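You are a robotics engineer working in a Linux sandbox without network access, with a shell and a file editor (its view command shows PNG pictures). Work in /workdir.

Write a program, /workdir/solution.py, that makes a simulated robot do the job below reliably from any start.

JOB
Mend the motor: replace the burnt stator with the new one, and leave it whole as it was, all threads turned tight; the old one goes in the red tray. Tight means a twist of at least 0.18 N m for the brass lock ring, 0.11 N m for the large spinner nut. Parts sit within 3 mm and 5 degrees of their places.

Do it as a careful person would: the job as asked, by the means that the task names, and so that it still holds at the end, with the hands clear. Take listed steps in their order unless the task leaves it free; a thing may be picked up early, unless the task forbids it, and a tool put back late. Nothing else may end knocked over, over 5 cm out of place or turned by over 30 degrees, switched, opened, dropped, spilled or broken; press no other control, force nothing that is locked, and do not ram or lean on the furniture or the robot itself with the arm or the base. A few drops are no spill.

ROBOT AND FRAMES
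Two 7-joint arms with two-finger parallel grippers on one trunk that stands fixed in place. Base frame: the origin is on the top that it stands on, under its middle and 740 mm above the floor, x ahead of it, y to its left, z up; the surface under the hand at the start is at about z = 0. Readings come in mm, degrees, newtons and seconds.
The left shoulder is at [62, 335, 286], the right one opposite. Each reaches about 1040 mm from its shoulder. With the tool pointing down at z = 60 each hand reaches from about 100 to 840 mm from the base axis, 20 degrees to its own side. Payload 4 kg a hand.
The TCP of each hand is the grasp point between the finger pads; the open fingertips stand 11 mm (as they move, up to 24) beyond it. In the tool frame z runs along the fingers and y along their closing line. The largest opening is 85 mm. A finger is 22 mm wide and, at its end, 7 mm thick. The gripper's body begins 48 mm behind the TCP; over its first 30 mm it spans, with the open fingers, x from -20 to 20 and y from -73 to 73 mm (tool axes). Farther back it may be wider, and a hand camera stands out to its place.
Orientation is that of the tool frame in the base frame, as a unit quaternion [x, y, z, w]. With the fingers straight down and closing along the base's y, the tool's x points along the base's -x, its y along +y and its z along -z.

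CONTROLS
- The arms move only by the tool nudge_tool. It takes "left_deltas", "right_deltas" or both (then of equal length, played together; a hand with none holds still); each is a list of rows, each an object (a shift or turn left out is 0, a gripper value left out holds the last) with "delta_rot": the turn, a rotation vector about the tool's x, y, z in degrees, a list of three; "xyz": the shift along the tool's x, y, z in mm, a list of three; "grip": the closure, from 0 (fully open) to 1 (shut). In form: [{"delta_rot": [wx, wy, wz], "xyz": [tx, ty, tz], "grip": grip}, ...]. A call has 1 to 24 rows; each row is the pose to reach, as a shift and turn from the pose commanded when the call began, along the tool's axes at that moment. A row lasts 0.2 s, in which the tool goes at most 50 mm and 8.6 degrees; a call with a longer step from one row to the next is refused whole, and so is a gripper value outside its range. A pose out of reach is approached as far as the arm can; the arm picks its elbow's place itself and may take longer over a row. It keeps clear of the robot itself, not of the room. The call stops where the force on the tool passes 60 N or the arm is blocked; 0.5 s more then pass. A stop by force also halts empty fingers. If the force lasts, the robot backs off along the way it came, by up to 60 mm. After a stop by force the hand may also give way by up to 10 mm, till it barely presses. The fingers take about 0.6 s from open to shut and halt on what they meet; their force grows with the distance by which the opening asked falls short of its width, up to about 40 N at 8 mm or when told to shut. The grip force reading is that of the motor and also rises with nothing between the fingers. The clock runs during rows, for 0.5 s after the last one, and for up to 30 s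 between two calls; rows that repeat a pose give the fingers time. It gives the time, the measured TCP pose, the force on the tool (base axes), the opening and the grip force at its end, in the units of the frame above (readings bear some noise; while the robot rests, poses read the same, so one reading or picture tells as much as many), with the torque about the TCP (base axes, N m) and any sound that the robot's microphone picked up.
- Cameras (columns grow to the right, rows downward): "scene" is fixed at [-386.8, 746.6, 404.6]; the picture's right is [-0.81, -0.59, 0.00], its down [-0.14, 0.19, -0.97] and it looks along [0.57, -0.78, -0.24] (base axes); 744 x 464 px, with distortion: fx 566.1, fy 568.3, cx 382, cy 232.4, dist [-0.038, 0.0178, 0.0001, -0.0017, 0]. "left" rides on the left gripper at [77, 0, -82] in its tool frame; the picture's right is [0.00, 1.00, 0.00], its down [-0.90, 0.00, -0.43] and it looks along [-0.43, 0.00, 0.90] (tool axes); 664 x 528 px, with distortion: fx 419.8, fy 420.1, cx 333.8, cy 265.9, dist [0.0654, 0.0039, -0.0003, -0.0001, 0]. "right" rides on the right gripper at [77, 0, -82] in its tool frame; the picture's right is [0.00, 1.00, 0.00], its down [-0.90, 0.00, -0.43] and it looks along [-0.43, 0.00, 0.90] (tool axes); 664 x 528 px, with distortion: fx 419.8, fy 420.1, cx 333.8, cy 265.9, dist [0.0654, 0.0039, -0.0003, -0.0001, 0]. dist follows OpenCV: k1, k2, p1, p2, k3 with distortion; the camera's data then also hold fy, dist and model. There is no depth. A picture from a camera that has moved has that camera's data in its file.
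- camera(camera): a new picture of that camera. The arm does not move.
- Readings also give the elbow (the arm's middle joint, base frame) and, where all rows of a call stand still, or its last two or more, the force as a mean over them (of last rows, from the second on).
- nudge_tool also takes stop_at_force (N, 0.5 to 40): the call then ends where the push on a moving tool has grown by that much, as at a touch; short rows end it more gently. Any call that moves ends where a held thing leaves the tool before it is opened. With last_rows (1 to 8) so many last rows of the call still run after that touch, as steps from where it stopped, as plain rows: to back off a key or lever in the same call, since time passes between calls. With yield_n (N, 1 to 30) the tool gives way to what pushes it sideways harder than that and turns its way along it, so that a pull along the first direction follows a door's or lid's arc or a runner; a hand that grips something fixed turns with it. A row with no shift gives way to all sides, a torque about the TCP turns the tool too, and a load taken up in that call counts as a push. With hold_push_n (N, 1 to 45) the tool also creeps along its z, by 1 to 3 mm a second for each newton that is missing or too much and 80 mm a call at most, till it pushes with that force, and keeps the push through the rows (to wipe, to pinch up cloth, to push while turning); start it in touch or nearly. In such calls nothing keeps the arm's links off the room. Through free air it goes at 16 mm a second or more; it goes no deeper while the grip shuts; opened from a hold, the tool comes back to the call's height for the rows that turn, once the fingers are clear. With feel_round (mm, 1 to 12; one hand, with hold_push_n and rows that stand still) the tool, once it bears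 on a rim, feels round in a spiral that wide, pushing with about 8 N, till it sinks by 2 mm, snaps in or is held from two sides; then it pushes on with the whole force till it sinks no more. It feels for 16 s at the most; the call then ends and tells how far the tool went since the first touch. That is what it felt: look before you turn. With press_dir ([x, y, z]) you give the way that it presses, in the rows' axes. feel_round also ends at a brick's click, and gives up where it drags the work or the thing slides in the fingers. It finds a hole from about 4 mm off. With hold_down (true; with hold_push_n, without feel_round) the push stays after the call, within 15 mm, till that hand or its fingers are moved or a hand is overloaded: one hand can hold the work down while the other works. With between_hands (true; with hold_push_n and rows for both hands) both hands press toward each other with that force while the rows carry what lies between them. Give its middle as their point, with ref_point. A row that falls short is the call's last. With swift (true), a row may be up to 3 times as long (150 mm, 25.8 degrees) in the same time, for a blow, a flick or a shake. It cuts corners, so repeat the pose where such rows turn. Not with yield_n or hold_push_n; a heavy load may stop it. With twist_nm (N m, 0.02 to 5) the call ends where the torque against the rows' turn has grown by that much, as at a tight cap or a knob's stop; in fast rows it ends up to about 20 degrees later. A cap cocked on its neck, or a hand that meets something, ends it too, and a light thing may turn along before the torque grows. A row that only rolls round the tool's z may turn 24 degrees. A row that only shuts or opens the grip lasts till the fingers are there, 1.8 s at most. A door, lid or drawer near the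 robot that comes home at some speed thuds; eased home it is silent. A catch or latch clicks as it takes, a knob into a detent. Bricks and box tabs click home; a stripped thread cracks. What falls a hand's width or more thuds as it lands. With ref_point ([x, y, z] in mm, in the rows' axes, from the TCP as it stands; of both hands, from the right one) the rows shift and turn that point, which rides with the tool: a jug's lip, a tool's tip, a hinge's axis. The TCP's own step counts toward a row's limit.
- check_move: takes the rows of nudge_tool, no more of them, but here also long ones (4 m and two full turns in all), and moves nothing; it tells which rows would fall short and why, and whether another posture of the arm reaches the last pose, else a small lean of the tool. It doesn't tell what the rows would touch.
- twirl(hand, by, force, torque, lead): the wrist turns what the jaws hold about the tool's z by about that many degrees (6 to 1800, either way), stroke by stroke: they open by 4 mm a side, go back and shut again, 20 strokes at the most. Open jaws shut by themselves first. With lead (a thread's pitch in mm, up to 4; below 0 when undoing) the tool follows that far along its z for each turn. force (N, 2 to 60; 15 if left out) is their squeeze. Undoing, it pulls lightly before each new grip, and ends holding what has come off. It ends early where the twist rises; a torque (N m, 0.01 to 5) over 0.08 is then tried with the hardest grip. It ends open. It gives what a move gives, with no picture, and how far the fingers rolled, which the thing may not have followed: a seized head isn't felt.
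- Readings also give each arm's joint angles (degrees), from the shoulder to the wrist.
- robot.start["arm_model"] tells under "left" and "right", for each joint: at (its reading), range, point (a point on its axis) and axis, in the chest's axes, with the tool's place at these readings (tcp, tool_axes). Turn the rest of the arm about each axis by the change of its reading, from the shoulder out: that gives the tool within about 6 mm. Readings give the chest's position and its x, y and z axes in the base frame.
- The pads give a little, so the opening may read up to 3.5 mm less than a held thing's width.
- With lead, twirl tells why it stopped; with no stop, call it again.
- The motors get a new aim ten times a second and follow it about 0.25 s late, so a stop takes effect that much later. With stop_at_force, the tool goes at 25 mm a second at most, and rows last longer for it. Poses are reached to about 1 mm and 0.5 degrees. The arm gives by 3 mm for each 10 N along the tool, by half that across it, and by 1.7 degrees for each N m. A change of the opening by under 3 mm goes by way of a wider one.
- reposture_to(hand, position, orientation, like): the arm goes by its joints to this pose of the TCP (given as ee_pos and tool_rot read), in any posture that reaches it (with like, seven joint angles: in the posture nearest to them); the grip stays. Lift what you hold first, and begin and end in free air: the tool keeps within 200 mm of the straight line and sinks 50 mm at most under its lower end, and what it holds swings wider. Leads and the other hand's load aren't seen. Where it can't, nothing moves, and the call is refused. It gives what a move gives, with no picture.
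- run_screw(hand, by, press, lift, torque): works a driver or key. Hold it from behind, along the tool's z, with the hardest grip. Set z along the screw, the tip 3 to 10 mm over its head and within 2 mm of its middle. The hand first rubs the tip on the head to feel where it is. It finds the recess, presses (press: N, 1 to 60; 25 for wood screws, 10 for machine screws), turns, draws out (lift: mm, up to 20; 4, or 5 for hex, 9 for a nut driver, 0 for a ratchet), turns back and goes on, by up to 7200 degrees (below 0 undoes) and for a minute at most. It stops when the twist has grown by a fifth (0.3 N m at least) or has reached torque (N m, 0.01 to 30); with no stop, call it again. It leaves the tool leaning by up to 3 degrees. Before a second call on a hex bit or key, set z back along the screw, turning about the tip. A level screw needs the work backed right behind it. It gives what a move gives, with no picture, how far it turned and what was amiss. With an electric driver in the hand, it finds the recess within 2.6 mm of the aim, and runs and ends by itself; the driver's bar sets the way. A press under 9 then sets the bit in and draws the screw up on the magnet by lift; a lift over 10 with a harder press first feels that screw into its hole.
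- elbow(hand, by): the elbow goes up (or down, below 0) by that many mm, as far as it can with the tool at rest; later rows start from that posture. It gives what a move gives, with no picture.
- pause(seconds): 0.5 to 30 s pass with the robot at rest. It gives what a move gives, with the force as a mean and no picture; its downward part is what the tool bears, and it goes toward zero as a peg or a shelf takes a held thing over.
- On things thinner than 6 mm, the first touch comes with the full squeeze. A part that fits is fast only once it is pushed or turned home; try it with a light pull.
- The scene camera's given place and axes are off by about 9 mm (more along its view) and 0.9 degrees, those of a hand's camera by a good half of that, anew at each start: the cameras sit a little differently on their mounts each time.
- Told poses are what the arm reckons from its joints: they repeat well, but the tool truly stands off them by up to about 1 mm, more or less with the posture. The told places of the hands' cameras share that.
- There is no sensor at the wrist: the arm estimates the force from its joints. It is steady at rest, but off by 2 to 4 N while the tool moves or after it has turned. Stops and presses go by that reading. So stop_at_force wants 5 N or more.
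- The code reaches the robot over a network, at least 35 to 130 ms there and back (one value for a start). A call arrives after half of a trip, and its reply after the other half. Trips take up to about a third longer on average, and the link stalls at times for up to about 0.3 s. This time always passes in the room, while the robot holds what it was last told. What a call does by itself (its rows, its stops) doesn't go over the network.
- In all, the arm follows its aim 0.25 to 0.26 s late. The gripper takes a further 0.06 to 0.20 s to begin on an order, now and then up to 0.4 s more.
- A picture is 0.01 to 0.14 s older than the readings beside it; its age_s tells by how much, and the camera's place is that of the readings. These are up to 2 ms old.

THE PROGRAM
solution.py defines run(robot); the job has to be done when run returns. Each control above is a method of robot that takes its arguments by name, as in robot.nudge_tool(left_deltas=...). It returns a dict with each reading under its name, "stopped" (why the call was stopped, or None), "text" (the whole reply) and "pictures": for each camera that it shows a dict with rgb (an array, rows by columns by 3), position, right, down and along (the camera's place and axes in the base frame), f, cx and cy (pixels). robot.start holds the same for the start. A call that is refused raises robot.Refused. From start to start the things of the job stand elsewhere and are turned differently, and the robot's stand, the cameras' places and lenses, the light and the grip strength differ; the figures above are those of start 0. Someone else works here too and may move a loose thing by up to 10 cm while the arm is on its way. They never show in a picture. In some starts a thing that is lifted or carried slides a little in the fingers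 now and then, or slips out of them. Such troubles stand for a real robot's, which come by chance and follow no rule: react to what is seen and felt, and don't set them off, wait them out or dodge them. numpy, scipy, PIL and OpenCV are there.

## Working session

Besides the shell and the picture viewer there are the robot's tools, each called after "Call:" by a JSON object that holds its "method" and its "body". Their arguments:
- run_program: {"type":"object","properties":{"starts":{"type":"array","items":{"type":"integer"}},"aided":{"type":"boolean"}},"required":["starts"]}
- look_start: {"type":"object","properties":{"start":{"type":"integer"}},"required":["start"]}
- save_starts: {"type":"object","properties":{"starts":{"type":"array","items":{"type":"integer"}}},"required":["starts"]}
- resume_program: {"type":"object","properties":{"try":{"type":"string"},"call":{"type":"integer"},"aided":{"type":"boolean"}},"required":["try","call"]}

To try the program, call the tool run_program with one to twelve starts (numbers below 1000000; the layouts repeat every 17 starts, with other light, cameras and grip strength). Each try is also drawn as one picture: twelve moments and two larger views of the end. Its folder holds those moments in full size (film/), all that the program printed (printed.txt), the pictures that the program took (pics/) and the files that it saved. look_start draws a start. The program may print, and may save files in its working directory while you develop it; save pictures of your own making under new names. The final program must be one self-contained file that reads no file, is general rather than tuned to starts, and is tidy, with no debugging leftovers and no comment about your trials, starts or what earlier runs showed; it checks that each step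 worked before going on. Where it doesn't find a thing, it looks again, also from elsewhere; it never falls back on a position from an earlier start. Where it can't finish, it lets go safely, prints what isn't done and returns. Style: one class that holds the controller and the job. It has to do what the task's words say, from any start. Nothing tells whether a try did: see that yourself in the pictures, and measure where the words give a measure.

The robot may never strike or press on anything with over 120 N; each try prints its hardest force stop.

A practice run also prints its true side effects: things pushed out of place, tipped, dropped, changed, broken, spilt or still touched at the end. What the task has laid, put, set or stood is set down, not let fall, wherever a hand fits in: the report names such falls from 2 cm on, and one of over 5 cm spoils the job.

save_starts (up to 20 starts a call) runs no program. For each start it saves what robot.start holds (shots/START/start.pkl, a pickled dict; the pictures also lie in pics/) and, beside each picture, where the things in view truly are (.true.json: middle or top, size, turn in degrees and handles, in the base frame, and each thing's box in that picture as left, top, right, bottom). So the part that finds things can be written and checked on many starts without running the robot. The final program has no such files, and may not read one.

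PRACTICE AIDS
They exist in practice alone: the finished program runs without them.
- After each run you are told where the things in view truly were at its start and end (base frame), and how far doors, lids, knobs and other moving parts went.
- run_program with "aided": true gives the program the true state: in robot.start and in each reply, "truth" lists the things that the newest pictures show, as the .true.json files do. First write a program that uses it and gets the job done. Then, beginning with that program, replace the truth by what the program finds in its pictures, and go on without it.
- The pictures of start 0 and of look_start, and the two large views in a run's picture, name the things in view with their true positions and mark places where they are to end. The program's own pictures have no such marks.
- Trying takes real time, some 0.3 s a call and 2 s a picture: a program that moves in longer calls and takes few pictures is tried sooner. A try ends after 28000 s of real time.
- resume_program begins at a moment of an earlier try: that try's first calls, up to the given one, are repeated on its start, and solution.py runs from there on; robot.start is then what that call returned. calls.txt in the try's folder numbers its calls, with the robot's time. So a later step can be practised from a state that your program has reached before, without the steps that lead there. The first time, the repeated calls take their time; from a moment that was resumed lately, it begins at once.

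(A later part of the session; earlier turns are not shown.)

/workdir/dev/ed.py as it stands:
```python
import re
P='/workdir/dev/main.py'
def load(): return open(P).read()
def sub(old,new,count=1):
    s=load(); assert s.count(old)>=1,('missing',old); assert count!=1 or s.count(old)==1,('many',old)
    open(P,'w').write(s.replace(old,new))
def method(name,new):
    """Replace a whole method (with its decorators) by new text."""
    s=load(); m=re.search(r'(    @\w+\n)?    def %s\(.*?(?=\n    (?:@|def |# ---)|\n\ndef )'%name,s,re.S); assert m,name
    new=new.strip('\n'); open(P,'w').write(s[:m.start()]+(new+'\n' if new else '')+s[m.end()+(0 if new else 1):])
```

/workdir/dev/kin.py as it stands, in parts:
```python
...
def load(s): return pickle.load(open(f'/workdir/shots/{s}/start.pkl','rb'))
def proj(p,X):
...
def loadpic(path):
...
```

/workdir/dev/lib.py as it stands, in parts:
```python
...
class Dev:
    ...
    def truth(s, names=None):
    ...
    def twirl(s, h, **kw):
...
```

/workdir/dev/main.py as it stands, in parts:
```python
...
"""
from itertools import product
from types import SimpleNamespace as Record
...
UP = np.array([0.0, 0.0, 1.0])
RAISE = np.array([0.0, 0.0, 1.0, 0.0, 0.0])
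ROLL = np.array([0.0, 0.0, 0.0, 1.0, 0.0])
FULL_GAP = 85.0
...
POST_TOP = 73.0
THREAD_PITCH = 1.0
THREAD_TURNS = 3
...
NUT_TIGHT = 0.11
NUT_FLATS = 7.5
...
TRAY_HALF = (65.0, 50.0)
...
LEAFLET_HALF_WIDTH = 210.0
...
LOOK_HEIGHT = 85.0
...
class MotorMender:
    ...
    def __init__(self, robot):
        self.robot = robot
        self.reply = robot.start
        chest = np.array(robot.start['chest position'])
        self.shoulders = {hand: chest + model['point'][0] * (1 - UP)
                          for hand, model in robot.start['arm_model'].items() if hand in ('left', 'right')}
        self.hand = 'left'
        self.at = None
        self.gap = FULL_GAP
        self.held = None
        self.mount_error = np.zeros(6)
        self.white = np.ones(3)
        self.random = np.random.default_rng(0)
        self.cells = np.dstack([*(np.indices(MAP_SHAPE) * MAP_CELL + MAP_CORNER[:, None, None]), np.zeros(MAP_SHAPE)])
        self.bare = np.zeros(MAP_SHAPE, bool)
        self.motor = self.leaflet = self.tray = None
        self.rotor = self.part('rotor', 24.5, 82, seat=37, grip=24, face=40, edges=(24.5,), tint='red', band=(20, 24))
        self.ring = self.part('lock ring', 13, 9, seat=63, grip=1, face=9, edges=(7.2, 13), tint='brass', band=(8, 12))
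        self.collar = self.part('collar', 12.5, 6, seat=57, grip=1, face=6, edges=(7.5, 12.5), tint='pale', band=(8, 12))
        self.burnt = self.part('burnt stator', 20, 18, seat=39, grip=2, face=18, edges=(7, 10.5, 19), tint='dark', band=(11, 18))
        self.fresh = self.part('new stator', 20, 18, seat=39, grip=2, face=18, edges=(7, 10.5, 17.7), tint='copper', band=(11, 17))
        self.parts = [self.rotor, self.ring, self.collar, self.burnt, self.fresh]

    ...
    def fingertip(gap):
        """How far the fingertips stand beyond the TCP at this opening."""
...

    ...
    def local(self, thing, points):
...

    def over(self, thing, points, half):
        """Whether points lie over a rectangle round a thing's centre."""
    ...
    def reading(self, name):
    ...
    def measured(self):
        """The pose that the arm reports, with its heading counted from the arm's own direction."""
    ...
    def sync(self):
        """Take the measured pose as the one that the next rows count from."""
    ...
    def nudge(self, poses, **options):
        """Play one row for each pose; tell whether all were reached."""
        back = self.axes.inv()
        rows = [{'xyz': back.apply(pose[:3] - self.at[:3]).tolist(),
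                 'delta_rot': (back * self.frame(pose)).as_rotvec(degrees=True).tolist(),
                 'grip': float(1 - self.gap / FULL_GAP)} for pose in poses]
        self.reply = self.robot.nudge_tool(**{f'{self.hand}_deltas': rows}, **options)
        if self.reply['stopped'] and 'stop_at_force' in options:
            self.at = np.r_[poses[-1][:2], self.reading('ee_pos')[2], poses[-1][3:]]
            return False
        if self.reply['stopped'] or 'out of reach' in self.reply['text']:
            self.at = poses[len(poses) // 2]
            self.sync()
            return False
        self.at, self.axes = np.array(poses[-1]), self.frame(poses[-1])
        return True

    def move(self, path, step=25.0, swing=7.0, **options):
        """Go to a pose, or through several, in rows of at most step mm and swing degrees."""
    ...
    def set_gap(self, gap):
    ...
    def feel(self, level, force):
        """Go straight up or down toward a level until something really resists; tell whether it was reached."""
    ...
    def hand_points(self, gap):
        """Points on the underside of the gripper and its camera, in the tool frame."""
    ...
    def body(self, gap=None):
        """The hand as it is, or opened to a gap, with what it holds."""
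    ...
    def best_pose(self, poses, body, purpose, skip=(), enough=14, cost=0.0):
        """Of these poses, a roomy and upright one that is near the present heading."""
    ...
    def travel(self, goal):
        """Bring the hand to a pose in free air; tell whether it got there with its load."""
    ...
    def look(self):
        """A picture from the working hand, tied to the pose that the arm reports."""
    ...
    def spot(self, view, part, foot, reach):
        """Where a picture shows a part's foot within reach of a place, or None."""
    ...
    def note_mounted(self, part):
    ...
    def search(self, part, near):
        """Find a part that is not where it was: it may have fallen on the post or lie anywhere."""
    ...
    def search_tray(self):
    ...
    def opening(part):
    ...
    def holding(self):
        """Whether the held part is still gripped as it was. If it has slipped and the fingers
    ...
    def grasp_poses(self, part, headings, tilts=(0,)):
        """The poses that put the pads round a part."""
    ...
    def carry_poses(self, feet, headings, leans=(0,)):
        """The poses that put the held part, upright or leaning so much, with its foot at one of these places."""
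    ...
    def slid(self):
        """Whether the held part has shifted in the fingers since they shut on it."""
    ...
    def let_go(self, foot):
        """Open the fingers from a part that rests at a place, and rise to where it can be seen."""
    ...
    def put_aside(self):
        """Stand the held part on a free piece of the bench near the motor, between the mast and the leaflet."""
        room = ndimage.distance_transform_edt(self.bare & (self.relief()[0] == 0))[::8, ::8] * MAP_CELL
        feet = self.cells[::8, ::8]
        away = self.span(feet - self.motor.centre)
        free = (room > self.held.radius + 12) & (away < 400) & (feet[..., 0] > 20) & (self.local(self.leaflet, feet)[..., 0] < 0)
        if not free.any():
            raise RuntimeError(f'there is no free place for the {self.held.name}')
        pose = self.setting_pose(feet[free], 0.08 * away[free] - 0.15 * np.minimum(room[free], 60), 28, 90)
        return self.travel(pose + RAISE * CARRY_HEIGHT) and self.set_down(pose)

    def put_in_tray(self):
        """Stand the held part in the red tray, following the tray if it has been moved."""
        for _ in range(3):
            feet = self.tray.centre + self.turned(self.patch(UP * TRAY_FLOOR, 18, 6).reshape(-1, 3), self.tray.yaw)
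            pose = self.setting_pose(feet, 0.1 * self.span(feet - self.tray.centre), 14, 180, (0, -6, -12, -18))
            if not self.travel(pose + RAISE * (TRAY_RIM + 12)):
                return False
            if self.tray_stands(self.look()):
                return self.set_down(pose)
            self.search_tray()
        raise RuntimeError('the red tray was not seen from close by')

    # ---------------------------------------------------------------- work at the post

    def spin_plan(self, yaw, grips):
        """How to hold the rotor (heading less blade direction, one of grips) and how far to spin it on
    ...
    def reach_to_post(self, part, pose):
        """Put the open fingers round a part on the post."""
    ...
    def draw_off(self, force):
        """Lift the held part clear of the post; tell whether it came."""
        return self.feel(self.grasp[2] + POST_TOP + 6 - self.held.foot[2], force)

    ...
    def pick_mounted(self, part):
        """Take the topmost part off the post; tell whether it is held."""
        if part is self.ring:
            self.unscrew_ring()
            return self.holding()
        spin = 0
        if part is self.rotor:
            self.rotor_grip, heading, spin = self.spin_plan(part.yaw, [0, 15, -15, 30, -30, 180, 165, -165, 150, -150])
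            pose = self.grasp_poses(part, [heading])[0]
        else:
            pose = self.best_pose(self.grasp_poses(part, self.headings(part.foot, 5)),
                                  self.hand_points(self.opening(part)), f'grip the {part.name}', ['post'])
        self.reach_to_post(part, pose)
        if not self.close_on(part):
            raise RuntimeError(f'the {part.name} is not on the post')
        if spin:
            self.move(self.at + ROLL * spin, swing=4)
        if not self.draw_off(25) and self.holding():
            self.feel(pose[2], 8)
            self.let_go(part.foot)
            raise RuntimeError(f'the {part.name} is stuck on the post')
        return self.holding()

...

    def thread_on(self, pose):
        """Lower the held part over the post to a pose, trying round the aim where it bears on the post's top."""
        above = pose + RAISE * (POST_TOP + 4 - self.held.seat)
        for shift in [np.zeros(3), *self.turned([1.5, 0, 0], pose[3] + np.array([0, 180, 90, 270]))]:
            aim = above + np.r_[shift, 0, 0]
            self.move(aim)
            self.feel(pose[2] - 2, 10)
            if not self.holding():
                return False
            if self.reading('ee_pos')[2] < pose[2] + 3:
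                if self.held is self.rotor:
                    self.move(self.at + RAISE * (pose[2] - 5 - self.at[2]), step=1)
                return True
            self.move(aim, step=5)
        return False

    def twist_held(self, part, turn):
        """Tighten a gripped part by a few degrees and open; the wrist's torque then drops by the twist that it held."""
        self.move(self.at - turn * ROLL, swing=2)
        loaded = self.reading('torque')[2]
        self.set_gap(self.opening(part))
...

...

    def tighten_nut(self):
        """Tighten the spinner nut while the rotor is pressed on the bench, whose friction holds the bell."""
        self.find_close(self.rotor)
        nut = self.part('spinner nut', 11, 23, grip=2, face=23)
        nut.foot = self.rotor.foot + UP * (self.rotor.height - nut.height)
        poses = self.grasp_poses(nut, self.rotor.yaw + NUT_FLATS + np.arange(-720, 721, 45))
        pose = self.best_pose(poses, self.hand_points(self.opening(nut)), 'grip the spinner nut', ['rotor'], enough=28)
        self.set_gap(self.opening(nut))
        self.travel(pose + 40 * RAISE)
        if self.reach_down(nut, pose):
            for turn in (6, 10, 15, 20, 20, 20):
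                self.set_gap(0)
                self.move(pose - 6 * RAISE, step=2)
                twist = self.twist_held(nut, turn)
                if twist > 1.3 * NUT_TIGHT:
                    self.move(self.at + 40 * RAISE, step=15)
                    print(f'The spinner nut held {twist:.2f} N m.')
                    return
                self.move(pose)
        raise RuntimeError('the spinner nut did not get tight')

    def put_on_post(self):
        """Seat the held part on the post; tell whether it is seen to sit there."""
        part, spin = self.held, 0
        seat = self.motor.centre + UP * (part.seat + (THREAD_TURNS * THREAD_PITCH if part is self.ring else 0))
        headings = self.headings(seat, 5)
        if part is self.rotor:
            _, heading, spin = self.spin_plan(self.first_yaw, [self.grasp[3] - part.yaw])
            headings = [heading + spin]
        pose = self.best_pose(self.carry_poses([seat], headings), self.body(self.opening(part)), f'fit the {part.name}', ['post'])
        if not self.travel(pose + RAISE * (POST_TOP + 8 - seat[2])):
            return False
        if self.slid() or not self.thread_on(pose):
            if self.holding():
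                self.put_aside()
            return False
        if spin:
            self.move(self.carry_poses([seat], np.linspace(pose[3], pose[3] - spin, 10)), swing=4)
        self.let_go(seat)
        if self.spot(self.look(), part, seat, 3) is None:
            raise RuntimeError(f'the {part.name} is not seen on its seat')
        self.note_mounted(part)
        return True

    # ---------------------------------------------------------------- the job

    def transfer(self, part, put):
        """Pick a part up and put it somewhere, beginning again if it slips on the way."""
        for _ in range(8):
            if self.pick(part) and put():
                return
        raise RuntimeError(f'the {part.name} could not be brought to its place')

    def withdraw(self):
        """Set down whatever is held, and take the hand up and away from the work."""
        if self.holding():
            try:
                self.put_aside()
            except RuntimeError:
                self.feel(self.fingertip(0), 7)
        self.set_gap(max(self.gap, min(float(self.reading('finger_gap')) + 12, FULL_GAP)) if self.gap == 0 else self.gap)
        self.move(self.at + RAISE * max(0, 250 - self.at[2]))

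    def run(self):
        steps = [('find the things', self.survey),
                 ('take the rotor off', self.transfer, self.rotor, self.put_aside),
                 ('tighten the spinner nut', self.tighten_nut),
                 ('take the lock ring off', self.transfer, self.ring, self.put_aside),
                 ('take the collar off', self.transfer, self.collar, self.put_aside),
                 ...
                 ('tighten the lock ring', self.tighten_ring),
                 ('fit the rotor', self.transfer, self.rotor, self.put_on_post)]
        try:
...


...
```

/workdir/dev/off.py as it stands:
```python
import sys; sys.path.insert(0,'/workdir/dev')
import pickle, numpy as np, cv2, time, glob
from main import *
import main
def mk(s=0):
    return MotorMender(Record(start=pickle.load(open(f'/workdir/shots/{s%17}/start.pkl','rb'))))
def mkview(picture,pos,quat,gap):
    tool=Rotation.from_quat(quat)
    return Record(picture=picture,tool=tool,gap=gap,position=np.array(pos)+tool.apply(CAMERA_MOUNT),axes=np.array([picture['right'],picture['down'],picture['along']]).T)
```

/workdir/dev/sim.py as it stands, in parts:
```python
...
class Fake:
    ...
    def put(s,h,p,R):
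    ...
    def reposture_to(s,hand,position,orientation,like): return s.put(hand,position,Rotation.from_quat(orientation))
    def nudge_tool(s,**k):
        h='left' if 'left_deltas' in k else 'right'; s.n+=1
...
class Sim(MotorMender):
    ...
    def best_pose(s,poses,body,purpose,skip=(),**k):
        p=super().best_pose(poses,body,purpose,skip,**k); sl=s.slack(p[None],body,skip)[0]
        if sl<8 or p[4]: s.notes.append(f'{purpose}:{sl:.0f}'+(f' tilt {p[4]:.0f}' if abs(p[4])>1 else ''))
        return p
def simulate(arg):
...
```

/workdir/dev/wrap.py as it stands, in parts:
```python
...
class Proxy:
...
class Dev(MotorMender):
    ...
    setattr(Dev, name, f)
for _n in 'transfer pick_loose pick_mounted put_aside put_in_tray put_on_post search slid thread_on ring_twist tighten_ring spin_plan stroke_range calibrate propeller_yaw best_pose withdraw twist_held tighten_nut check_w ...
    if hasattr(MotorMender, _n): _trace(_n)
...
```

Call:
{"method": "resume_program", "body": {"try": "016_start13", "call": 25, "aided": true}}

```text
start 13: the program ran to its end; ended at 87 s after 30 calls; force stops 0; side effects: none; picture: runs/019_start13/film.png
truly, at the start (base frame, mm): new stator middle [28.0, -232.0, 9.0], turned -111.0 degrees; long propeller middle [60.0, -100.0, 86.0], turned -75.0 degrees; rotor bell middle [60.0, -100.0, 71.0], turned -90.0 degrees; large spinner nut middle [60.0, -100.0, 108.0], turned -90.0 degrees; scrap top [294.0, 279.0, 4.0], turned 143.0 degrees; leaflet middle [264.0, -121.0, 133.0], turned -94.0 degrees
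truly, at the end (base frame, mm): new stator middle [28.0, -232.0, 9.0], turned -111.0 degrees; white spacer collar middle [60.0, -100.0, 60.0], turned -90.0 degrees; long propeller middle [60.0, -100.0, 86.0], turned -92.0 degrees; blue washer middle [60.0, -100.0, 93.0], turned -107.0 degrees; brass lock ring middle [60.0, -100.0, 67.0], turned -90.0 degrees; rotor bell middle [60.0, -100.0, 71.0], turned -107.0 degrees; large spinner nut middle [60.0, -100.0, 108.0], turned -107.0 degrees; burnt stator middle [60.0, -100.0, 48.0], turned -90.0 degrees; scrap top [294.0, 279.0, 4.0], turned 143.0 degrees; leaflet middle [264.0, -121.0, 133.0], turned -94.0 degrees
start [ 59.2 -99.4  81.9 -75.9] T -0.17 F [1.6 0.  1.3] gap 48.0 nut -90.0 bell -90.0 prop -75.0 0 [60.0, -100.0, 71.0]
-6 [ 59.3 -99.6  81.8 -81.3] T 0.29 F [ 0.2 -0.8  0.7] gap 48.0 nut -94.0 bell -94.0 prop -79.0 0 [60.0, -100.0, 71.0]
-12 [ 59.3 -99.7  81.8 -87.2] T 0.12 F [-1.3  0.   1. ] gap 48.0 nut -99.0 bell -99.0 prop -84.0 0 [60.0, -100.0, 71.0]
-20 [ 59.3 -99.9  81.8 -95.3] T 0.27 F [ 0.7 -1.9  1.4] gap 48.4 nut -105.0 bell -105.0 prop -89.0 0 [60.0, -100.0, 71.0]
-30 [  59.5  -99.1   82.  -105.5] T 0.27 F [0.1 0.8 0.8] gap 48.8 nut -110.0 bell -110.0 prop -94.0 0 [60.0, -100.0, 71.0]
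-42 [  59.2 -100.    82.  -117.9] T 0.16 F [-0.7  1.1  2. ] gap 48.8 nut -115.0 bell -115.0 prop -99.0 0 [60.0, -100.0, 71.0]
-20 [  59.3 -100.2   82.   -96.5] T -0.24 F [-1.   0.5  2.2] gap 48.0 nut -109.0 bell -109.0 prop -93.0 0 [60.0, -100.0, 71.0]
0 [ 59.2 -99.   81.6 -76.4] T -0.34 F [ 0.5 -0.1  1.2] gap 48.8 nut -101.0 bell -101.0 prop -86.0 0 [60.0, -100.0, 71.0]
nut [ 59.3 -99.5 122.4 -68.7] T -0.28 F [ 3.2 -1.   0.2] gap 21.1 nut -101.0 bell -101.0 prop -85.0 0 [60.0, -100.0, 71.0]
-4 [ 59.1 -99.1 122.4 -72.4] T -0.13 F [ 0.8  1.5 -0.2] gap 20.9 nut -101.0 bell -101.0 prop -85.0 0 [60.0, -100.0, 71.0]
-8 [ 59.2 -99.3 122.4 -76.4] T -0.08 F [ 1.6  0.1 -0.6] gap 20.5 nut -101.0 bell -101.0 prop -85.0 0 [60.0, -100.0, 71.0]
-14 [ 59.3 -99.3 122.4 -82.5] T -0.01 F [-1.5 -0.1  1.2] gap 20.5 nut -103.0 bell -103.0 prop -88.0 0 [60.0, -100.0, 71.0]
-20 [ 59.3 -99.5 122.4 -88.2] T -0.04 F [ 0.7 -0.3 -0.2] gap 20.9 nut -107.0 bell -107.0 prop -92.0 0 [60.0, -100.0, 71.0]
open [ 59.3 -99.6 122.4 -88.4] T -0.17 F [ 0.2 -0.4 -0.3] gap 36.3 nut -107.0 bell -107.0 prop -92.0 0 [60.0, -100.0, 71.0]
```

```bash
cd /workdir; python3 - <<'E'
import json,cv2,numpy as np,sys
sys.path.insert(0,'dev')
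from kin import *
t=json.load(open('shots/13/pics/000_scene.true.json')); 
for e in (t['things'] if isinstance(t,dict) else t):
    if e['name'] in('long propeller','rotor bell','large spinner nut'): print(e)
p=loadpic('shots/13/pics/000_scene.png'); c=proj(p,[[50,-50,80]])[0].astype(int)
a=cv2.resize(p['rgb'][max(c[1]-70,0):c[1]+70,c[0]-90:c[0]+90,::-1],(664,528),interpolation=cv2.INTER_CUBIC)
b=cv2.imread('runs/016_start13/pics/017_left.png')
g=lambda x:(255*(x/255)**.55).astype(np.uint8)
cv2.imwrite('pics/a.png',np.hstack([g(a),g(b)]))
E
```

```text
{'name': 'long propeller', 'centre': [60.0, -100.0, 86.0], 'size': [200.0, 19.0, 9.0], 'yaw': -75.0, 'tilt': 0, 'foot_top_z': [81.0, 90.0], 'box': [415, 237, 443, 285]}
{'name': 'rotor bell', 'centre': [60.0, -100.0, 71.0], 'size': [49.0, 49.0, 67.0], 'yaw': -90.0, 'tilt': 0, 'foot_top_z': [37.0, 104.0], 'box': [416, 261, 434, 286]}
{'name': 'large spinner nut', 'centre': [60.0, -100.0, 108.0], 'size': [22.0, 22.0, 23.0], 'yaw': -90.0, 'tilt': 0, 'foot_top_z': [96.0, 119.0], 'box': [423, 254, 433, 266]}
```

View /workdir/pics/a.png

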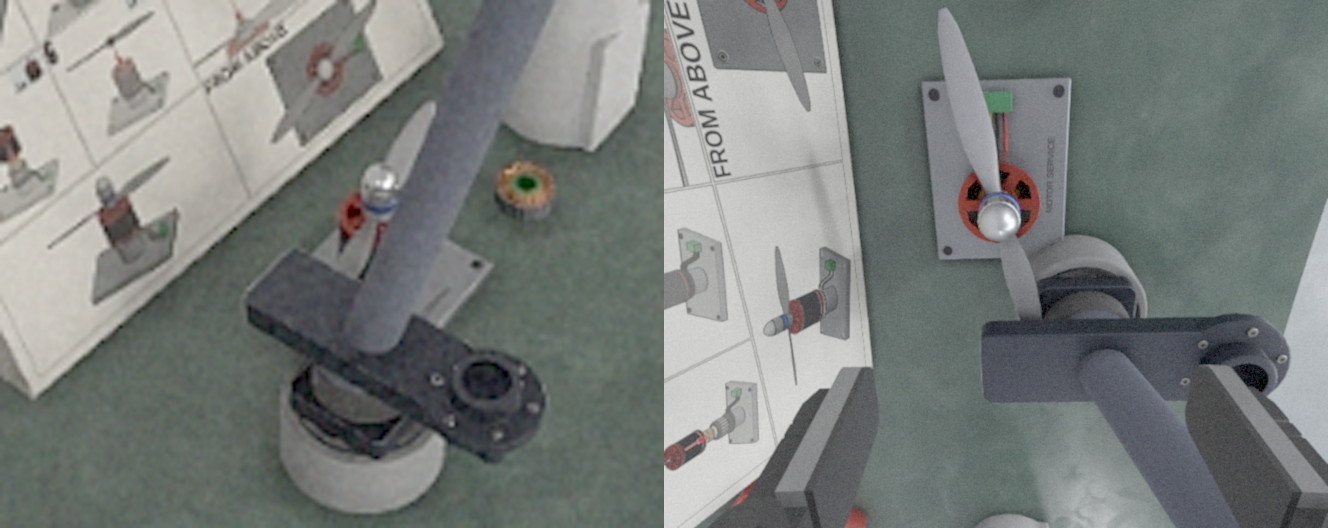

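```bash
cd /workdir; cat > dev/e3.py <<'E'

def run(robot):
    d = Dev(Proxy(robot)); d.views = []; d.spots = []
    d.sync(); d.gap = 0
    P = d.at.copy(); P[4] = 0
    def show(a, look=True):
        t = d.reading('torque')[2]; g = d.reading('finger_gap'); f = d.reading('contact_force'); ex = []
        if look:
            d.look(); T = d.robot.truth
            ex = ['nut', T['large spinner nut']['yaw'], 'bell', T['rotor bell']['yaw'], 'prop', T['long propeller']['yaw']]
        print(a, d.measured()[2:4], 'T', t, 'gap', g, *ex)
    d.set_gap(63); d.move(P + 41 * RAISE + 8.4 * ROLL); d.set_gap(36)
    for turn, sw in ((4, 2), (6, 2), (8, 2), (10, 2), (6, 6), (8, 8), (10, 10), (6, 6), (8, 8), (10, 10)):
        d.set_gap(0); t0 = d.reading('torque')[2]; g = d.reading('finger_gap')
        if sw > 2: d.nudge([d.at - turn * ROLL])
        else: d.move(d.at - turn * ROLL, swing=sw)
        t1 = d.reading('torque')[2]; g1 = d.reading('finger_gap'); d.set_gap(36); show((turn, sw, 'rise %.2f drop %.2f' % (t1 - t0, t1 - d.reading('torque')[2]), float(g), float(g1)))
        d.move(np.r_[d.at[:3], d.robot.truth['large spinner nut']['yaw'] + 22.5, 0])
    for tq in (0.12, 0.14, 0.16):
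        d.reply = d.robot.twirl(hand='left', by=40, force=30, torque=tq, lead=1)
        print(d.reply['text'].split('clock')[0][:400], [k for k in d.reply if not k.startswith(('left', 'right'))], d.reply['stopped']); show(tq)
    d.sync(); d.move(d.at + 60 * RAISE)
E
cat dev/main.py dev/wrap.py dev/e3.py > solution.py
```

```text
(no output)
```

Call:
{"method": "resume_program", "body": {"try": "016_start13", "call": 25, "aided": true}}

```text
start 13: the program ran to its end; ended at 147 s after 60 calls; force stops 0; side effects: none; picture: runs/020_start13/film.png
truly, at the start (base frame, mm): new stator middle [28.0, -232.0, 9.0], turned -111.0 degrees; long propeller middle [60.0, -100.0, 86.0], turned -75.0 degrees; rotor bell middle [60.0, -100.0, 71.0], turned -90.0 degrees; large spinner nut middle [60.0, -100.0, 108.0], turned -90.0 degrees; scrap top [294.0, 279.0, 4.0], turned 143.0 degrees; leaflet middle [264.0, -121.0, 133.0], turned -94.0 degrees
truly, at the end (base frame, mm): new stator middle [28.0, -232.0, 9.0], turned -111.0 degrees; white spacer collar middle [60.0, -100.0, 60.0], turned -90.0 degrees; long propeller middle [60.0, -100.0, 86.0], turned -108.0 degrees; blue washer middle [60.0, -100.0, 93.0], turned -123.0 degrees; brass lock ring middle [60.0, -100.0, 67.0], turned -90.0 degrees; rotor bell middle [60.0, -100.0, 71.0], turned -123.0 degrees; large spinner nut middle [60.0, -100.0, 108.0], turned -123.0 degrees; burnt stator middle [60.0, -100.0, 48.0], turned -90.0 degrees; scrap top [294.0, 279.0, 4.0], turned 143.0 degrees; leaflet middle [264.0, -121.0, 133.0], turned -94.0 degrees
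(4, 2, 'rise 0.26 drop 0.21', 20.5, 20.5) [123.6 -71.9] T -0.27 gap 36.3 nut -93.0 bell -92.0 prop -78.0
(6, 2, 'rise -0.04 drop 0.05', 20.5, 20.9) [123.4 -76.6] T -0.1 gap 36.3 nut -96.0 bell -96.0 prop -81.0
(8, 2, 'rise 0.26 drop 0.20', 20.5, 20.9) [123.1 -81.4] T -0.04 gap 36.3 nut -100.0 bell -100.0 prop -85.0
(10, 2, 'rise 0.01 drop 0.11', 20.5, 20.9) [122.8 -87.7] T -0.07 gap 35.6 nut -106.0 bell -106.0 prop -91.0
(6, 6, 'rise 0.34 drop 0.29', 20.5, 20.9) [122.8 -89.4] T -0.15 gap 36.3 nut -108.0 bell -108.0 prop -93.0
(8, 8, 'rise 0.37 drop 0.37', 20.5, 20.9) [122.7 -93.8] T -0.1 gap 35.6 nut -110.0 bell -110.0 prop -95.0
(10, 10, 'rise 0.39 drop 0.22', 20.5, 21.1) [122.9 -97.7] T -0.01 gap 36.1 nut -113.0 bell -113.0 prop -98.0
(6, 6, 'rise 0.37 drop 0.38', 20.5, 20.9) [122.7 -96.8] T -0.08 gap 35.6 nut -115.0 bell -115.0 prop -100.0
(8, 8, 'rise 0.37 drop 0.37', 20.5, 20.9) [ 123.4 -100.6] T -0.16 gap 35.6 nut -117.0 bell -117.0 prop -102.0
(10, 10, 'rise 0.39 drop 0.28', 20.5, 21.1) [ 123.3 -104.5] T -0.05 gap 36.1 nut -119.0 bell -119.0 prop -104.0
 ['stopped', 'text', 'clock', 'chest position', 'chest axes', 'fingers rolled', 'strokes', 'truth', 'pictures'] the twist at the wrist rose to the torque asked for
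0.12 [122.8 -97.5] T 0.08 gap 31.2 nut -119.0 bell -120.0 prop -105.0
 ['stopped', 'text', 'clock', 'chest position', 'chest axes', 'fingers rolled', 'strokes', 'truth', 'pictures'] the twist at the wrist rose to the torque asked for
0.14 [ 122.6 -100. ] T -0.01 gap 31.7 nut -121.0 bell -122.0 prop -107.0
 ['stopped', 'text', 'clock', 'chest position', 'chest axes', 'fingers rolled', 'strokes', 'truth', 'pictures'] the twist at the wrist rose to the torque asked for
0.16 [ 122.3 -101.9] T -0.1 gap 31.2 nut -123.0 bell -123.0 prop -108.0
```

```bash
cd /workdir; python3 - <<'E'
import sys; sys.path.insert(0,'/workdir/dev')
from ed import *
method('tighten_nut','''
    def tighten_nut(self):
        """Turn the spinner nut tight against the bell, which holds still once it has snapped in."""
        nut = self.part('spinner nut', 11, 23, grip=3, face=23)
        nut.foot = self.rotor.foot + UP * (self.rotor.height - nut.height)
        poses = self.grasp_poses(nut, self.rotor.yaw + NUT_FLATS + np.arange(-720, 721, 45))
        pose = self.best_pose(poses, self.hand_points(self.opening(nut)), 'grip the spinner nut', ['post'], enough=28)
        self.reach_to_post(nut, pose)
        twist = 1.4 * NUT_TIGHT
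        for _ in range(12):
            self.reply = self.robot.twirl(hand=self.hand, by=30, force=30, torque=twist, lead=THREAD_PITCH)
            tight = 'torque asked' in (self.reply['stopped'] or '')
            self.sync()
            if tight:
                self.move(self.at + RAISE * LOOK_HEIGHT, step=15)
                print(f'The spinner nut held {twist:.2f} N m.')
                return
            self.move(pose)
        raise RuntimeError('the spinner nut did not get tight')
''')
sub('''        if spin:
            self.move(self.at + ROLL * spin, swing=4)
''','''        if spin and self.feel(pose[2] + 6, 25):
            self.move([pose + RAISE * 2, pose + RAISE * 2 + ROLL * spin], step=4, swing=4)
''')
sub('''        """Lift the held part clear of the post; tell whether it came."""
        return self.feel(''','''        """Lift the held part clear of the post; tell whether it came."""
        return self.holding() and self.feel(''')
sub('''                if self.held is self.rotor:
                    self.move(self.at + RAISE * (pose[2] - 5 - self.at[2]), step=1)
''','')
sub('''    def twist_held(''','''    def snap_home(self, pose):
        """Spin the held rotor, which hangs just over its seat, to a pose and push it home; tell whether it snapped in."""
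        self.heard = ''
        self.move(pose + RAISE * 2, swing=4)
        for depth in (5, 8):
            self.move(pose - RAISE * depth, step=1.5)
            if 'snap' in self.heard:
                return True
        return False

    def twist_held(''')
sub('''        self.reply = self.robot.nudge_tool(**{f'{self.hand}_deltas': rows}, **options)
''','''        self.reply = self.robot.nudge_tool(**{f'{self.hand}_deltas': rows}, **options)
        self.heard += ''.join(line for line in self.reply['text'].splitlines() if line.startswith('heard'))
''')
sub("        self.held = None\n        self.mount_error","        self.held = self.grasp = self.seen_in_hand = None\n        self.heard = ''\n        self.mount_error")
sub("        self.motor = self.leaflet = self.tray = None\n","        self.motor = self.leaflet = self.tray = None\n        self.first_yaw = self.rotor_grip = None\n")
sub('''        """Spin the held rotor, which hangs just over its seat, to a pose and push it home; tell whether it snapped in."""
        self.heard = ''
        self.move(pose + RAISE * 2, swing=4)
        for depth in (5, 8):
            self.move(pose - RAISE * depth, step=1.5)
            if 'snap' in self.heard:
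                return True
        return False
''','''        """Spin the held rotor, which hangs just over its seat, to a pose and push it until it snaps in."""
        self.move(pose + RAISE * 2, swing=4)
        for depth in (5, 8, 11):
            self.move(pose - RAISE * depth, step=1.5)
            if 'snap' in self.heard:
                self.move(pose - RAISE)
                return
        self.let_go(self.motor.centre + UP * self.rotor.seat)
        raise RuntimeError('the rotor did not snap in')
''')
method('put_on_post','''
    def put_on_post(self):
        """Seat the held part on the post; tell whether it is seen to sit there."""
        part, spin = self.held, 0
        seat = self.motor.centre + UP * (part.seat + (THREAD_TURNS * THREAD_PITCH if part is self.ring else 0))
        headings = self.headings(seat, 5)
        if part is self.rotor:
            _, heading, spin = self.spin_plan(self.first_yaw, [self.grasp[3] - part.yaw])
            headings = [heading + spin]
        pose = self.best_pose(self.carry_poses([seat], headings), self.body(self.opening(part)), f'fit the {part.name}', ['post'])
        if not self.travel(pose + RAISE * (POST_TOP + 8 - seat[2])):
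            return False
        self.heard = ''
        if self.slid() or not self.thread_on(pose, 2 if part is self.rotor else -2):
            if self.holding():
                self.put_aside()
            return False
        if part is self.rotor:
            self.snap_home(self.carry_poses([seat], [pose[3] - spin])[0])
        self.let_go(seat)
        if self.spot(self.look(), part, seat, 3) is None:
            raise RuntimeError(f'the {part.name} is not seen on its seat')
        self.note_mounted(part)
        return True
''')
sub('''    def thread_on(self, pose):
        """Lower the held part over the post to a pose, trying round the aim where it bears on the post's top."""''','''    def thread_on(self, pose, short):
        """Lower the held part over the post until so far short of a pose, trying round the aim where it bears on the post."""''')
sub("self.feel(pose[2] - 2, 10)","self.feel(pose[2] + short, 10)")
sub('''            self.search_tray()
''','''            self.search_tray()
            if not self.holding():
                return False
''')
method('pick','')
method('transfer','''
    def transfer(self, part, put):
        """Pick a part up and put it somewhere, beginning again if it slips on the way."""
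        for _ in range(8):
            if part.foot is None:
                self.search(part, self.at)
                if part is self.burnt and self.over(self.tray, part.foot, TRAY_HALF):
                    return
            pick = self.pick_mounted if part.mounted else self.pick_loose
            if pick(part) and put():
                return
        raise RuntimeError(f'the {part.name} could not be brought to its place')
''')
method('withdraw','''
    def withdraw(self):
        """Set down whatever is held, and take the hand up and away from the work."""
        with suppress(RuntimeError, self.robot.Refused):
            if self.holding():
                self.put_aside()
        if self.holding():
            self.feel(self.fingertip(0), 7)
        if self.gap == 0:
            self.set_gap(min(float(self.reading('finger_gap')) + 14, FULL_GAP))
        self.move(self.at + RAISE * max(0, 260 - self.at[2]))
''')
sub("""                 ('tighten the spinner nut', self.tighten_nut),
""","")
sub("""self.rotor, self.put_on_post)]""","""self.rotor, self.put_on_post),
                 ('tighten the spinner nut', self.tighten_nut)]""")
sub("from itertools import product","from contextlib import suppress\nfrom itertools import product")
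E
sed -i "s/withdraw twist_held/withdraw tray_stands search_tray snap_home twist_held/" dev/wrap.py
sed -i "s/    def nudge_tool(s,\*\*k):/    def twirl(s,**k): return dict(s.r,stopped='torque asked')\n    def nudge_tool(s,**k):/; s/if sl<8 or p\[4\]:/if sl<8 or abs(p[4])>1:/" dev/sim.py
export OMP_NUM_THREADS=1 OPENBLAS_NUM_THREADS=1; cd dev; python3 - <<'E'
from sim import *
for s in (13,16): print(simulate((s,0))[0])
E
cd ..; cat dev/main.py dev/wrap.py > solution.py
```

```text
13 The motor is mended. cpu 21 n 152 zmax 160 roto[118.  74.] lock[ 102. -214.] coll[ 134. -182.] set the collar down:6; set the burnt stator down:14 tilt -6; grip the new stator:14 tilt -10; fit the new stator:36 tilt -10
16 The motor is mended. cpu 20 n 182 zmax 215 roto[150. -86.] lock[  22. -134.] coll[ 182. -230.] 
```

```bash
cd /workdir; python3 - <<'E'
import sys; sys.path.insert(0,'/workdir/dev')
from ed import *
sub("""        free = (room > self.held.radius + 12) & (away < 400) & (feet[..., 0] > 20) & (self.local(self.leaflet, feet)[..., 0] < 0)
""","""        deep, wide, _ = np.moveaxis(self.local(self.leaflet, feet), -1, 0)
        behind = (feet[..., 0] < 20) | ((deep > 0) & (np.abs(wide) < LEAFLET_HALF_WIDTH + deep / 3))
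        free = (room > self.held.radius + 12) & (away < 400) & ~behind
""")
sub("near the motor, between the mast and the leaflet.","near the motor, behind neither mast nor leaflet.")
E
cd dev; python3 - <<'E'
from sim import *
for s in (13,): print(simulate((s,0))[0])
E
cd ..; cat dev/main.py dev/wrap.py > solution.py
```

```text
13 The motor is mended. cpu 22 n 152 zmax 160 roto[118.  74.] lock[ 102. -214.] coll[ 134. -182.] set the collar down:6; set the burnt stator down:14 tilt -6; grip the new stator:14 tilt -10; fit the new stator:36 tilt -10
```

Call:
{"method": "run_program", "body": {"starts": [1,9,13,14,16,11], "aided": true}}

```text
start 1: the program ran to its end; ended at 463 s after 247 calls; force stops 0; side effects: none; picture: runs/021_start1/film.png
truly, at the start (base frame, mm): new stator middle [-1.0, -220.0, 9.0], turned 156.0 degrees; long propeller middle [160.0, -100.0, 86.0], turned -75.0 degrees; blue washer middle [160.0, -100.0, 93.0], turned -90.0 degrees; rotor bell middle [160.0, -100.0, 71.0], turned -90.0 degrees; large spinner nut middle [160.0, -100.0, 108.0], turned -90.0 degrees; scrap top [388.0, 253.0, 4.0], turned 149.0 degrees; leaflet middle [327.0, -166.0, 133.0], turned -90.0 degrees; red tray middle [388.0, 253.0, 14.0], turned 149.0 degrees
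truly, at the end (base frame, mm): new stator middle [160.0, -100.0, 48.0], turned -84.0 degrees; white spacer collar middle [160.0, -101.0, 60.0], turned 82.0 degrees; long propeller middle [160.0, -100.0, 86.0], turned -75.0 degrees; blue washer middle [160.0, -100.0, 93.0], turned -90.0 degrees; brass lock ring middle [160.0, -100.0, 67.0], turned 65.0 degrees; rotor bell middle [160.0, -100.0, 71.0], turned -90.0 degrees; large spinner nut middle [160.0, -100.0, 108.0], turned -90.0 degrees; burnt stator middle [387.0, 254.0, 13.0], turned -121.0 degrees; leaflet middle [327.0, -166.0, 133.0], turned -90.0 degrees
The lock ring held 0.29 N m.
The spinner nut held 0.15 N m.
The motor is mended.
calls 247 pics 35 cpu 28

start 9: the program ran to its end; ended at 502 s after 285 calls; force stops 0; side effects: none; picture: runs/021_start9/film.png
truly, at the start (base frame, mm): new stator middle [-6.0, -244.0, 9.0], turned -9.0 degrees; long propeller middle [110.0, 50.0, 86.0], turned -75.0 degrees; blue washer middle [110.0, 50.0, 93.0], turned -90.0 degrees; rotor bell middle [110.0, 50.0, 71.0], turned -90.0 degrees; large spinner nut middle [110.0, 50.0, 108.0], turned -90.0 degrees; scrap top [382.0, 353.0, 4.0], turned 131.0 degrees; leaflet middle [355.0, 14.0, 133.0], turned -96.0 degrees; red tray middle [382.0, 353.0, 14.0], turned 131.0 degrees; purple stock bin middle [450.0, 630.0, 35.0], turned -86.0 degrees
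truly, at the end (base frame, mm): new stator middle [110.0, 50.0, 48.0], turned 73.0 degrees; white spacer collar middle [110.0, 50.0, 60.0], turned 126.0 degrees; long propeller middle [110.0, 50.0, 86.0], turned -75.0 degrees; blue washer middle [110.0, 50.0, 93.0], turned -90.0 degrees; brass lock ring middle [110.0, 50.0, 67.0], turned -137.0 degrees; rotor bell middle [110.0, 50.0, 71.0], turned -90.0 degrees; large spinner nut middle [110.0, 50.0, 108.0], turned -90.0 degrees; burnt stator middle [382.0, 353.0, 13.0], turned 30.0 degrees; leaflet middle [355.0, 14.0, 133.0], turned -96.0 degrees
The lock ring held 0.41 N m.
The spinner nut held 0.15 N m.
The motor is mended.
calls 285 pics 32 cpu 26

start 13: the program ran to its end; ended at 538 s after 270 calls; force stops 0; side effects: none; picture: runs/021_start13/film.png
truly, at the start (base frame, mm): new stator middle [28.0, -232.0, 9.0], turned -111.0 degrees; long propeller middle [60.0, -100.0, 86.0], turned -75.0 degrees; rotor bell middle [60.0, -100.0, 71.0], turned -90.0 degrees; large spinner nut middle [60.0, -100.0, 108.0], turned -90.0 degrees; scrap top [294.0, 279.0, 4.0], turned 143.0 degrees; leaflet middle [264.0, -121.0, 133.0], turned -94.0 degrees
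truly, at the end (base frame, mm): new stator middle [60.0, -100.0, 48.0], turned 22.0 degrees; white spacer collar middle [262.0, 170.0, 3.0], turned -48.0 degrees; long propeller middle [118.0, 75.0, 49.0], turned -87.0 degrees; blue washer middle [118.0, 75.0, 56.0], turned -102.0 degrees; brass lock ring middle [103.0, -214.0, 5.0], turned 118.0 degrees; rotor bell middle [118.0, 74.0, 34.0], turned -102.0 degrees; large spinner nut middle [118.0, 74.0, 71.0], turned -102.0 degrees; burnt stator middle [295.0, 280.0, 13.0], turned 48.0 degrees; scrap top [294.0, 279.0, 4.0], turned 143.0 degrees; red tray middle [294.0, 279.0, 14.0], turned 143.0 degrees; leaflet middle [264.0, -121.0, 133.0], turned -94.0 degrees; purple stock bin middle [400.0, 480.0, 35.0], turned -86.0 degrees
Stopped: the collar could not be brought to its place. Not done: fit the collar, fit the lock ring, tighten the lock ring, fit the rotor, tighten the spinner nut.
calls 270 pics 54 cpu 37

start 14: the program ran to its end; ended at 445 s after 235 calls; force stops 0; side effects: none; picture: runs/021_start14/film.png
truly, at the start (base frame, mm): new stator middle [7.0, -202.0, 9.0], turned -58.0 degrees; long propeller middle [160.0, -200.0, 86.0], turned -75.0 degrees; rotor bell middle [160.0, -200.0, 71.0], turned -90.0 degrees; large spinner nut middle [160.0, -200.0, 108.0], turned -90.0 degrees; scrap top [409.0, 228.0, 4.0], turned 148.0 degrees; leaflet middle [435.0, -173.0, 133.0], turned -87.0 degrees; orange wire reel middle [530.0, -760.0, 25.0], turned -90.0 degrees
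truly, at the end (base frame, mm): new stator middle [160.0, -200.0, 48.0], turned -1.0 degrees; white spacer collar middle [160.0, -200.0, 60.0], turned -107.0 degrees; long propeller middle [160.0, -200.0, 86.0], turned -76.0 degrees; blue washer middle [160.0, -200.0, 93.0], turned -91.0 degrees; brass lock ring middle [160.0, -200.0, 67.0], turned -54.0 degrees; rotor bell middle [160.0, -200.0, 71.0], turned -91.0 degrees; large spinner nut middle [160.0, -200.0, 108.0], turned -90.0 degrees; leaflet middle [435.0, -173.0, 133.0], turned -87.0 degrees
The lock ring held 0.29 N m.
The spinner nut held 0.15 N m.
The motor is mended.
calls 235 pics 32 cpu 26

start 16: the program ran to its end; ended at 537 s after 307 calls; force stops 0; side effects: none; picture: runs/021_start16/film.png
truly, at the start (base frame, mm): new stator middle [84.0, -185.0, 9.0], turned -66.0 degrees; long propeller middle [110.0, 50.0, 86.0], turned -75.0 degrees; blue washer middle [110.0, 50.0, 93.0], turned -90.0 degrees; rotor bell middle [110.0, 50.0, 71.0], turned -90.0 degrees; large spinner nut middle [110.0, 50.0, 108.0], turned -90.0 degrees; scrap top [330.0, 383.0, 4.0], turned -175.0 degrees; leaflet middle [291.0, 64.0, 133.0], turned -85.0 degrees; red tray middle [330.0, 383.0, 14.0], turned -175.0 degrees; purple stock bin middle [450.0, 630.0, 35.0], turned -86.0 degrees
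truly, at the end (base frame, mm): new stator middle [110.0, 51.0, 48.0], turned -64.0 degrees; white spacer collar middle [110.0, 50.0, 60.0], turned -61.0 degrees; long propeller middle [110.0, 50.0, 86.0], turned -77.0 degrees; blue washer middle [110.0, 50.0, 93.0], turned -92.0 degrees; brass lock ring middle [110.0, 50.0, 67.0], turned 148.0 degrees; rotor bell middle [110.0, 50.0, 71.0], turned -92.0 degrees; large spinner nut middle [110.0, 50.0, 108.0], turned -91.0 degrees; leaflet middle [291.0, 64.0, 133.0], turned -85.0 degrees
The lock ring held 0.37 N m.
The spinner nut held 0.15 N m.
The motor is mended.
calls 307 pics 32 cpu 27

start 11: the program ran to its end; ended at 506 s after 283 calls; force stops 0; side effects: none; picture: runs/021_start11/film.png
truly, at the start (base frame, mm): new stator middle [37.0, -120.0, 9.0], turned 7.0 degrees; long propeller middle [110.0, 50.0, 86.0], turned -75.0 degrees; blue washer middle [110.0, 50.0, 93.0], turned -90.0 degrees; rotor bell middle [110.0, 50.0, 71.0], turned -90.0 degrees; large spinner nut middle [110.0, 50.0, 108.0], turned -90.0 degrees; scrap top [471.0, 409.0, 4.0], turned 153.0 degrees; purple stock bin middle [450.0, 630.0, 35.0], turned -86.0 degrees; leaflet middle [349.0, 66.0, 133.0], turned -73.0 degrees; red tray middle [471.0, 409.0, 14.0], turned 153.0 degrees
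truly, at the end (base frame, mm): new stator middle [110.0, 50.0, 48.0], turned -5.0 degrees; white spacer collar middle [109.0, 50.0, 60.0], turned -125.0 degrees; long propeller middle [110.0, 50.0, 86.0], turned -76.0 degrees; blue washer middle [110.0, 50.0, 93.0], turned -91.0 degrees; brass lock ring middle [110.0, 50.0, 67.0], turned 138.0 degrees; rotor bell middle [110.0, 50.0, 71.0], turned -91.0 degrees; large spinner nut middle [110.0, 50.0, 108.0], turned -91.0 degrees; burnt stator middle [471.0, 408.0, 13.0], turned -90.0 degrees; scrap top [471.0, 409.0, 4.0], turned 153.0 degrees; leaflet middle [349.0, 66.0, 133.0], turned -73.0 degrees
The lock ring held 0.38 N m.
The spinner nut held 0.15 N m.
The motor is mended.
calls 283 pics 32 cpu 27
```

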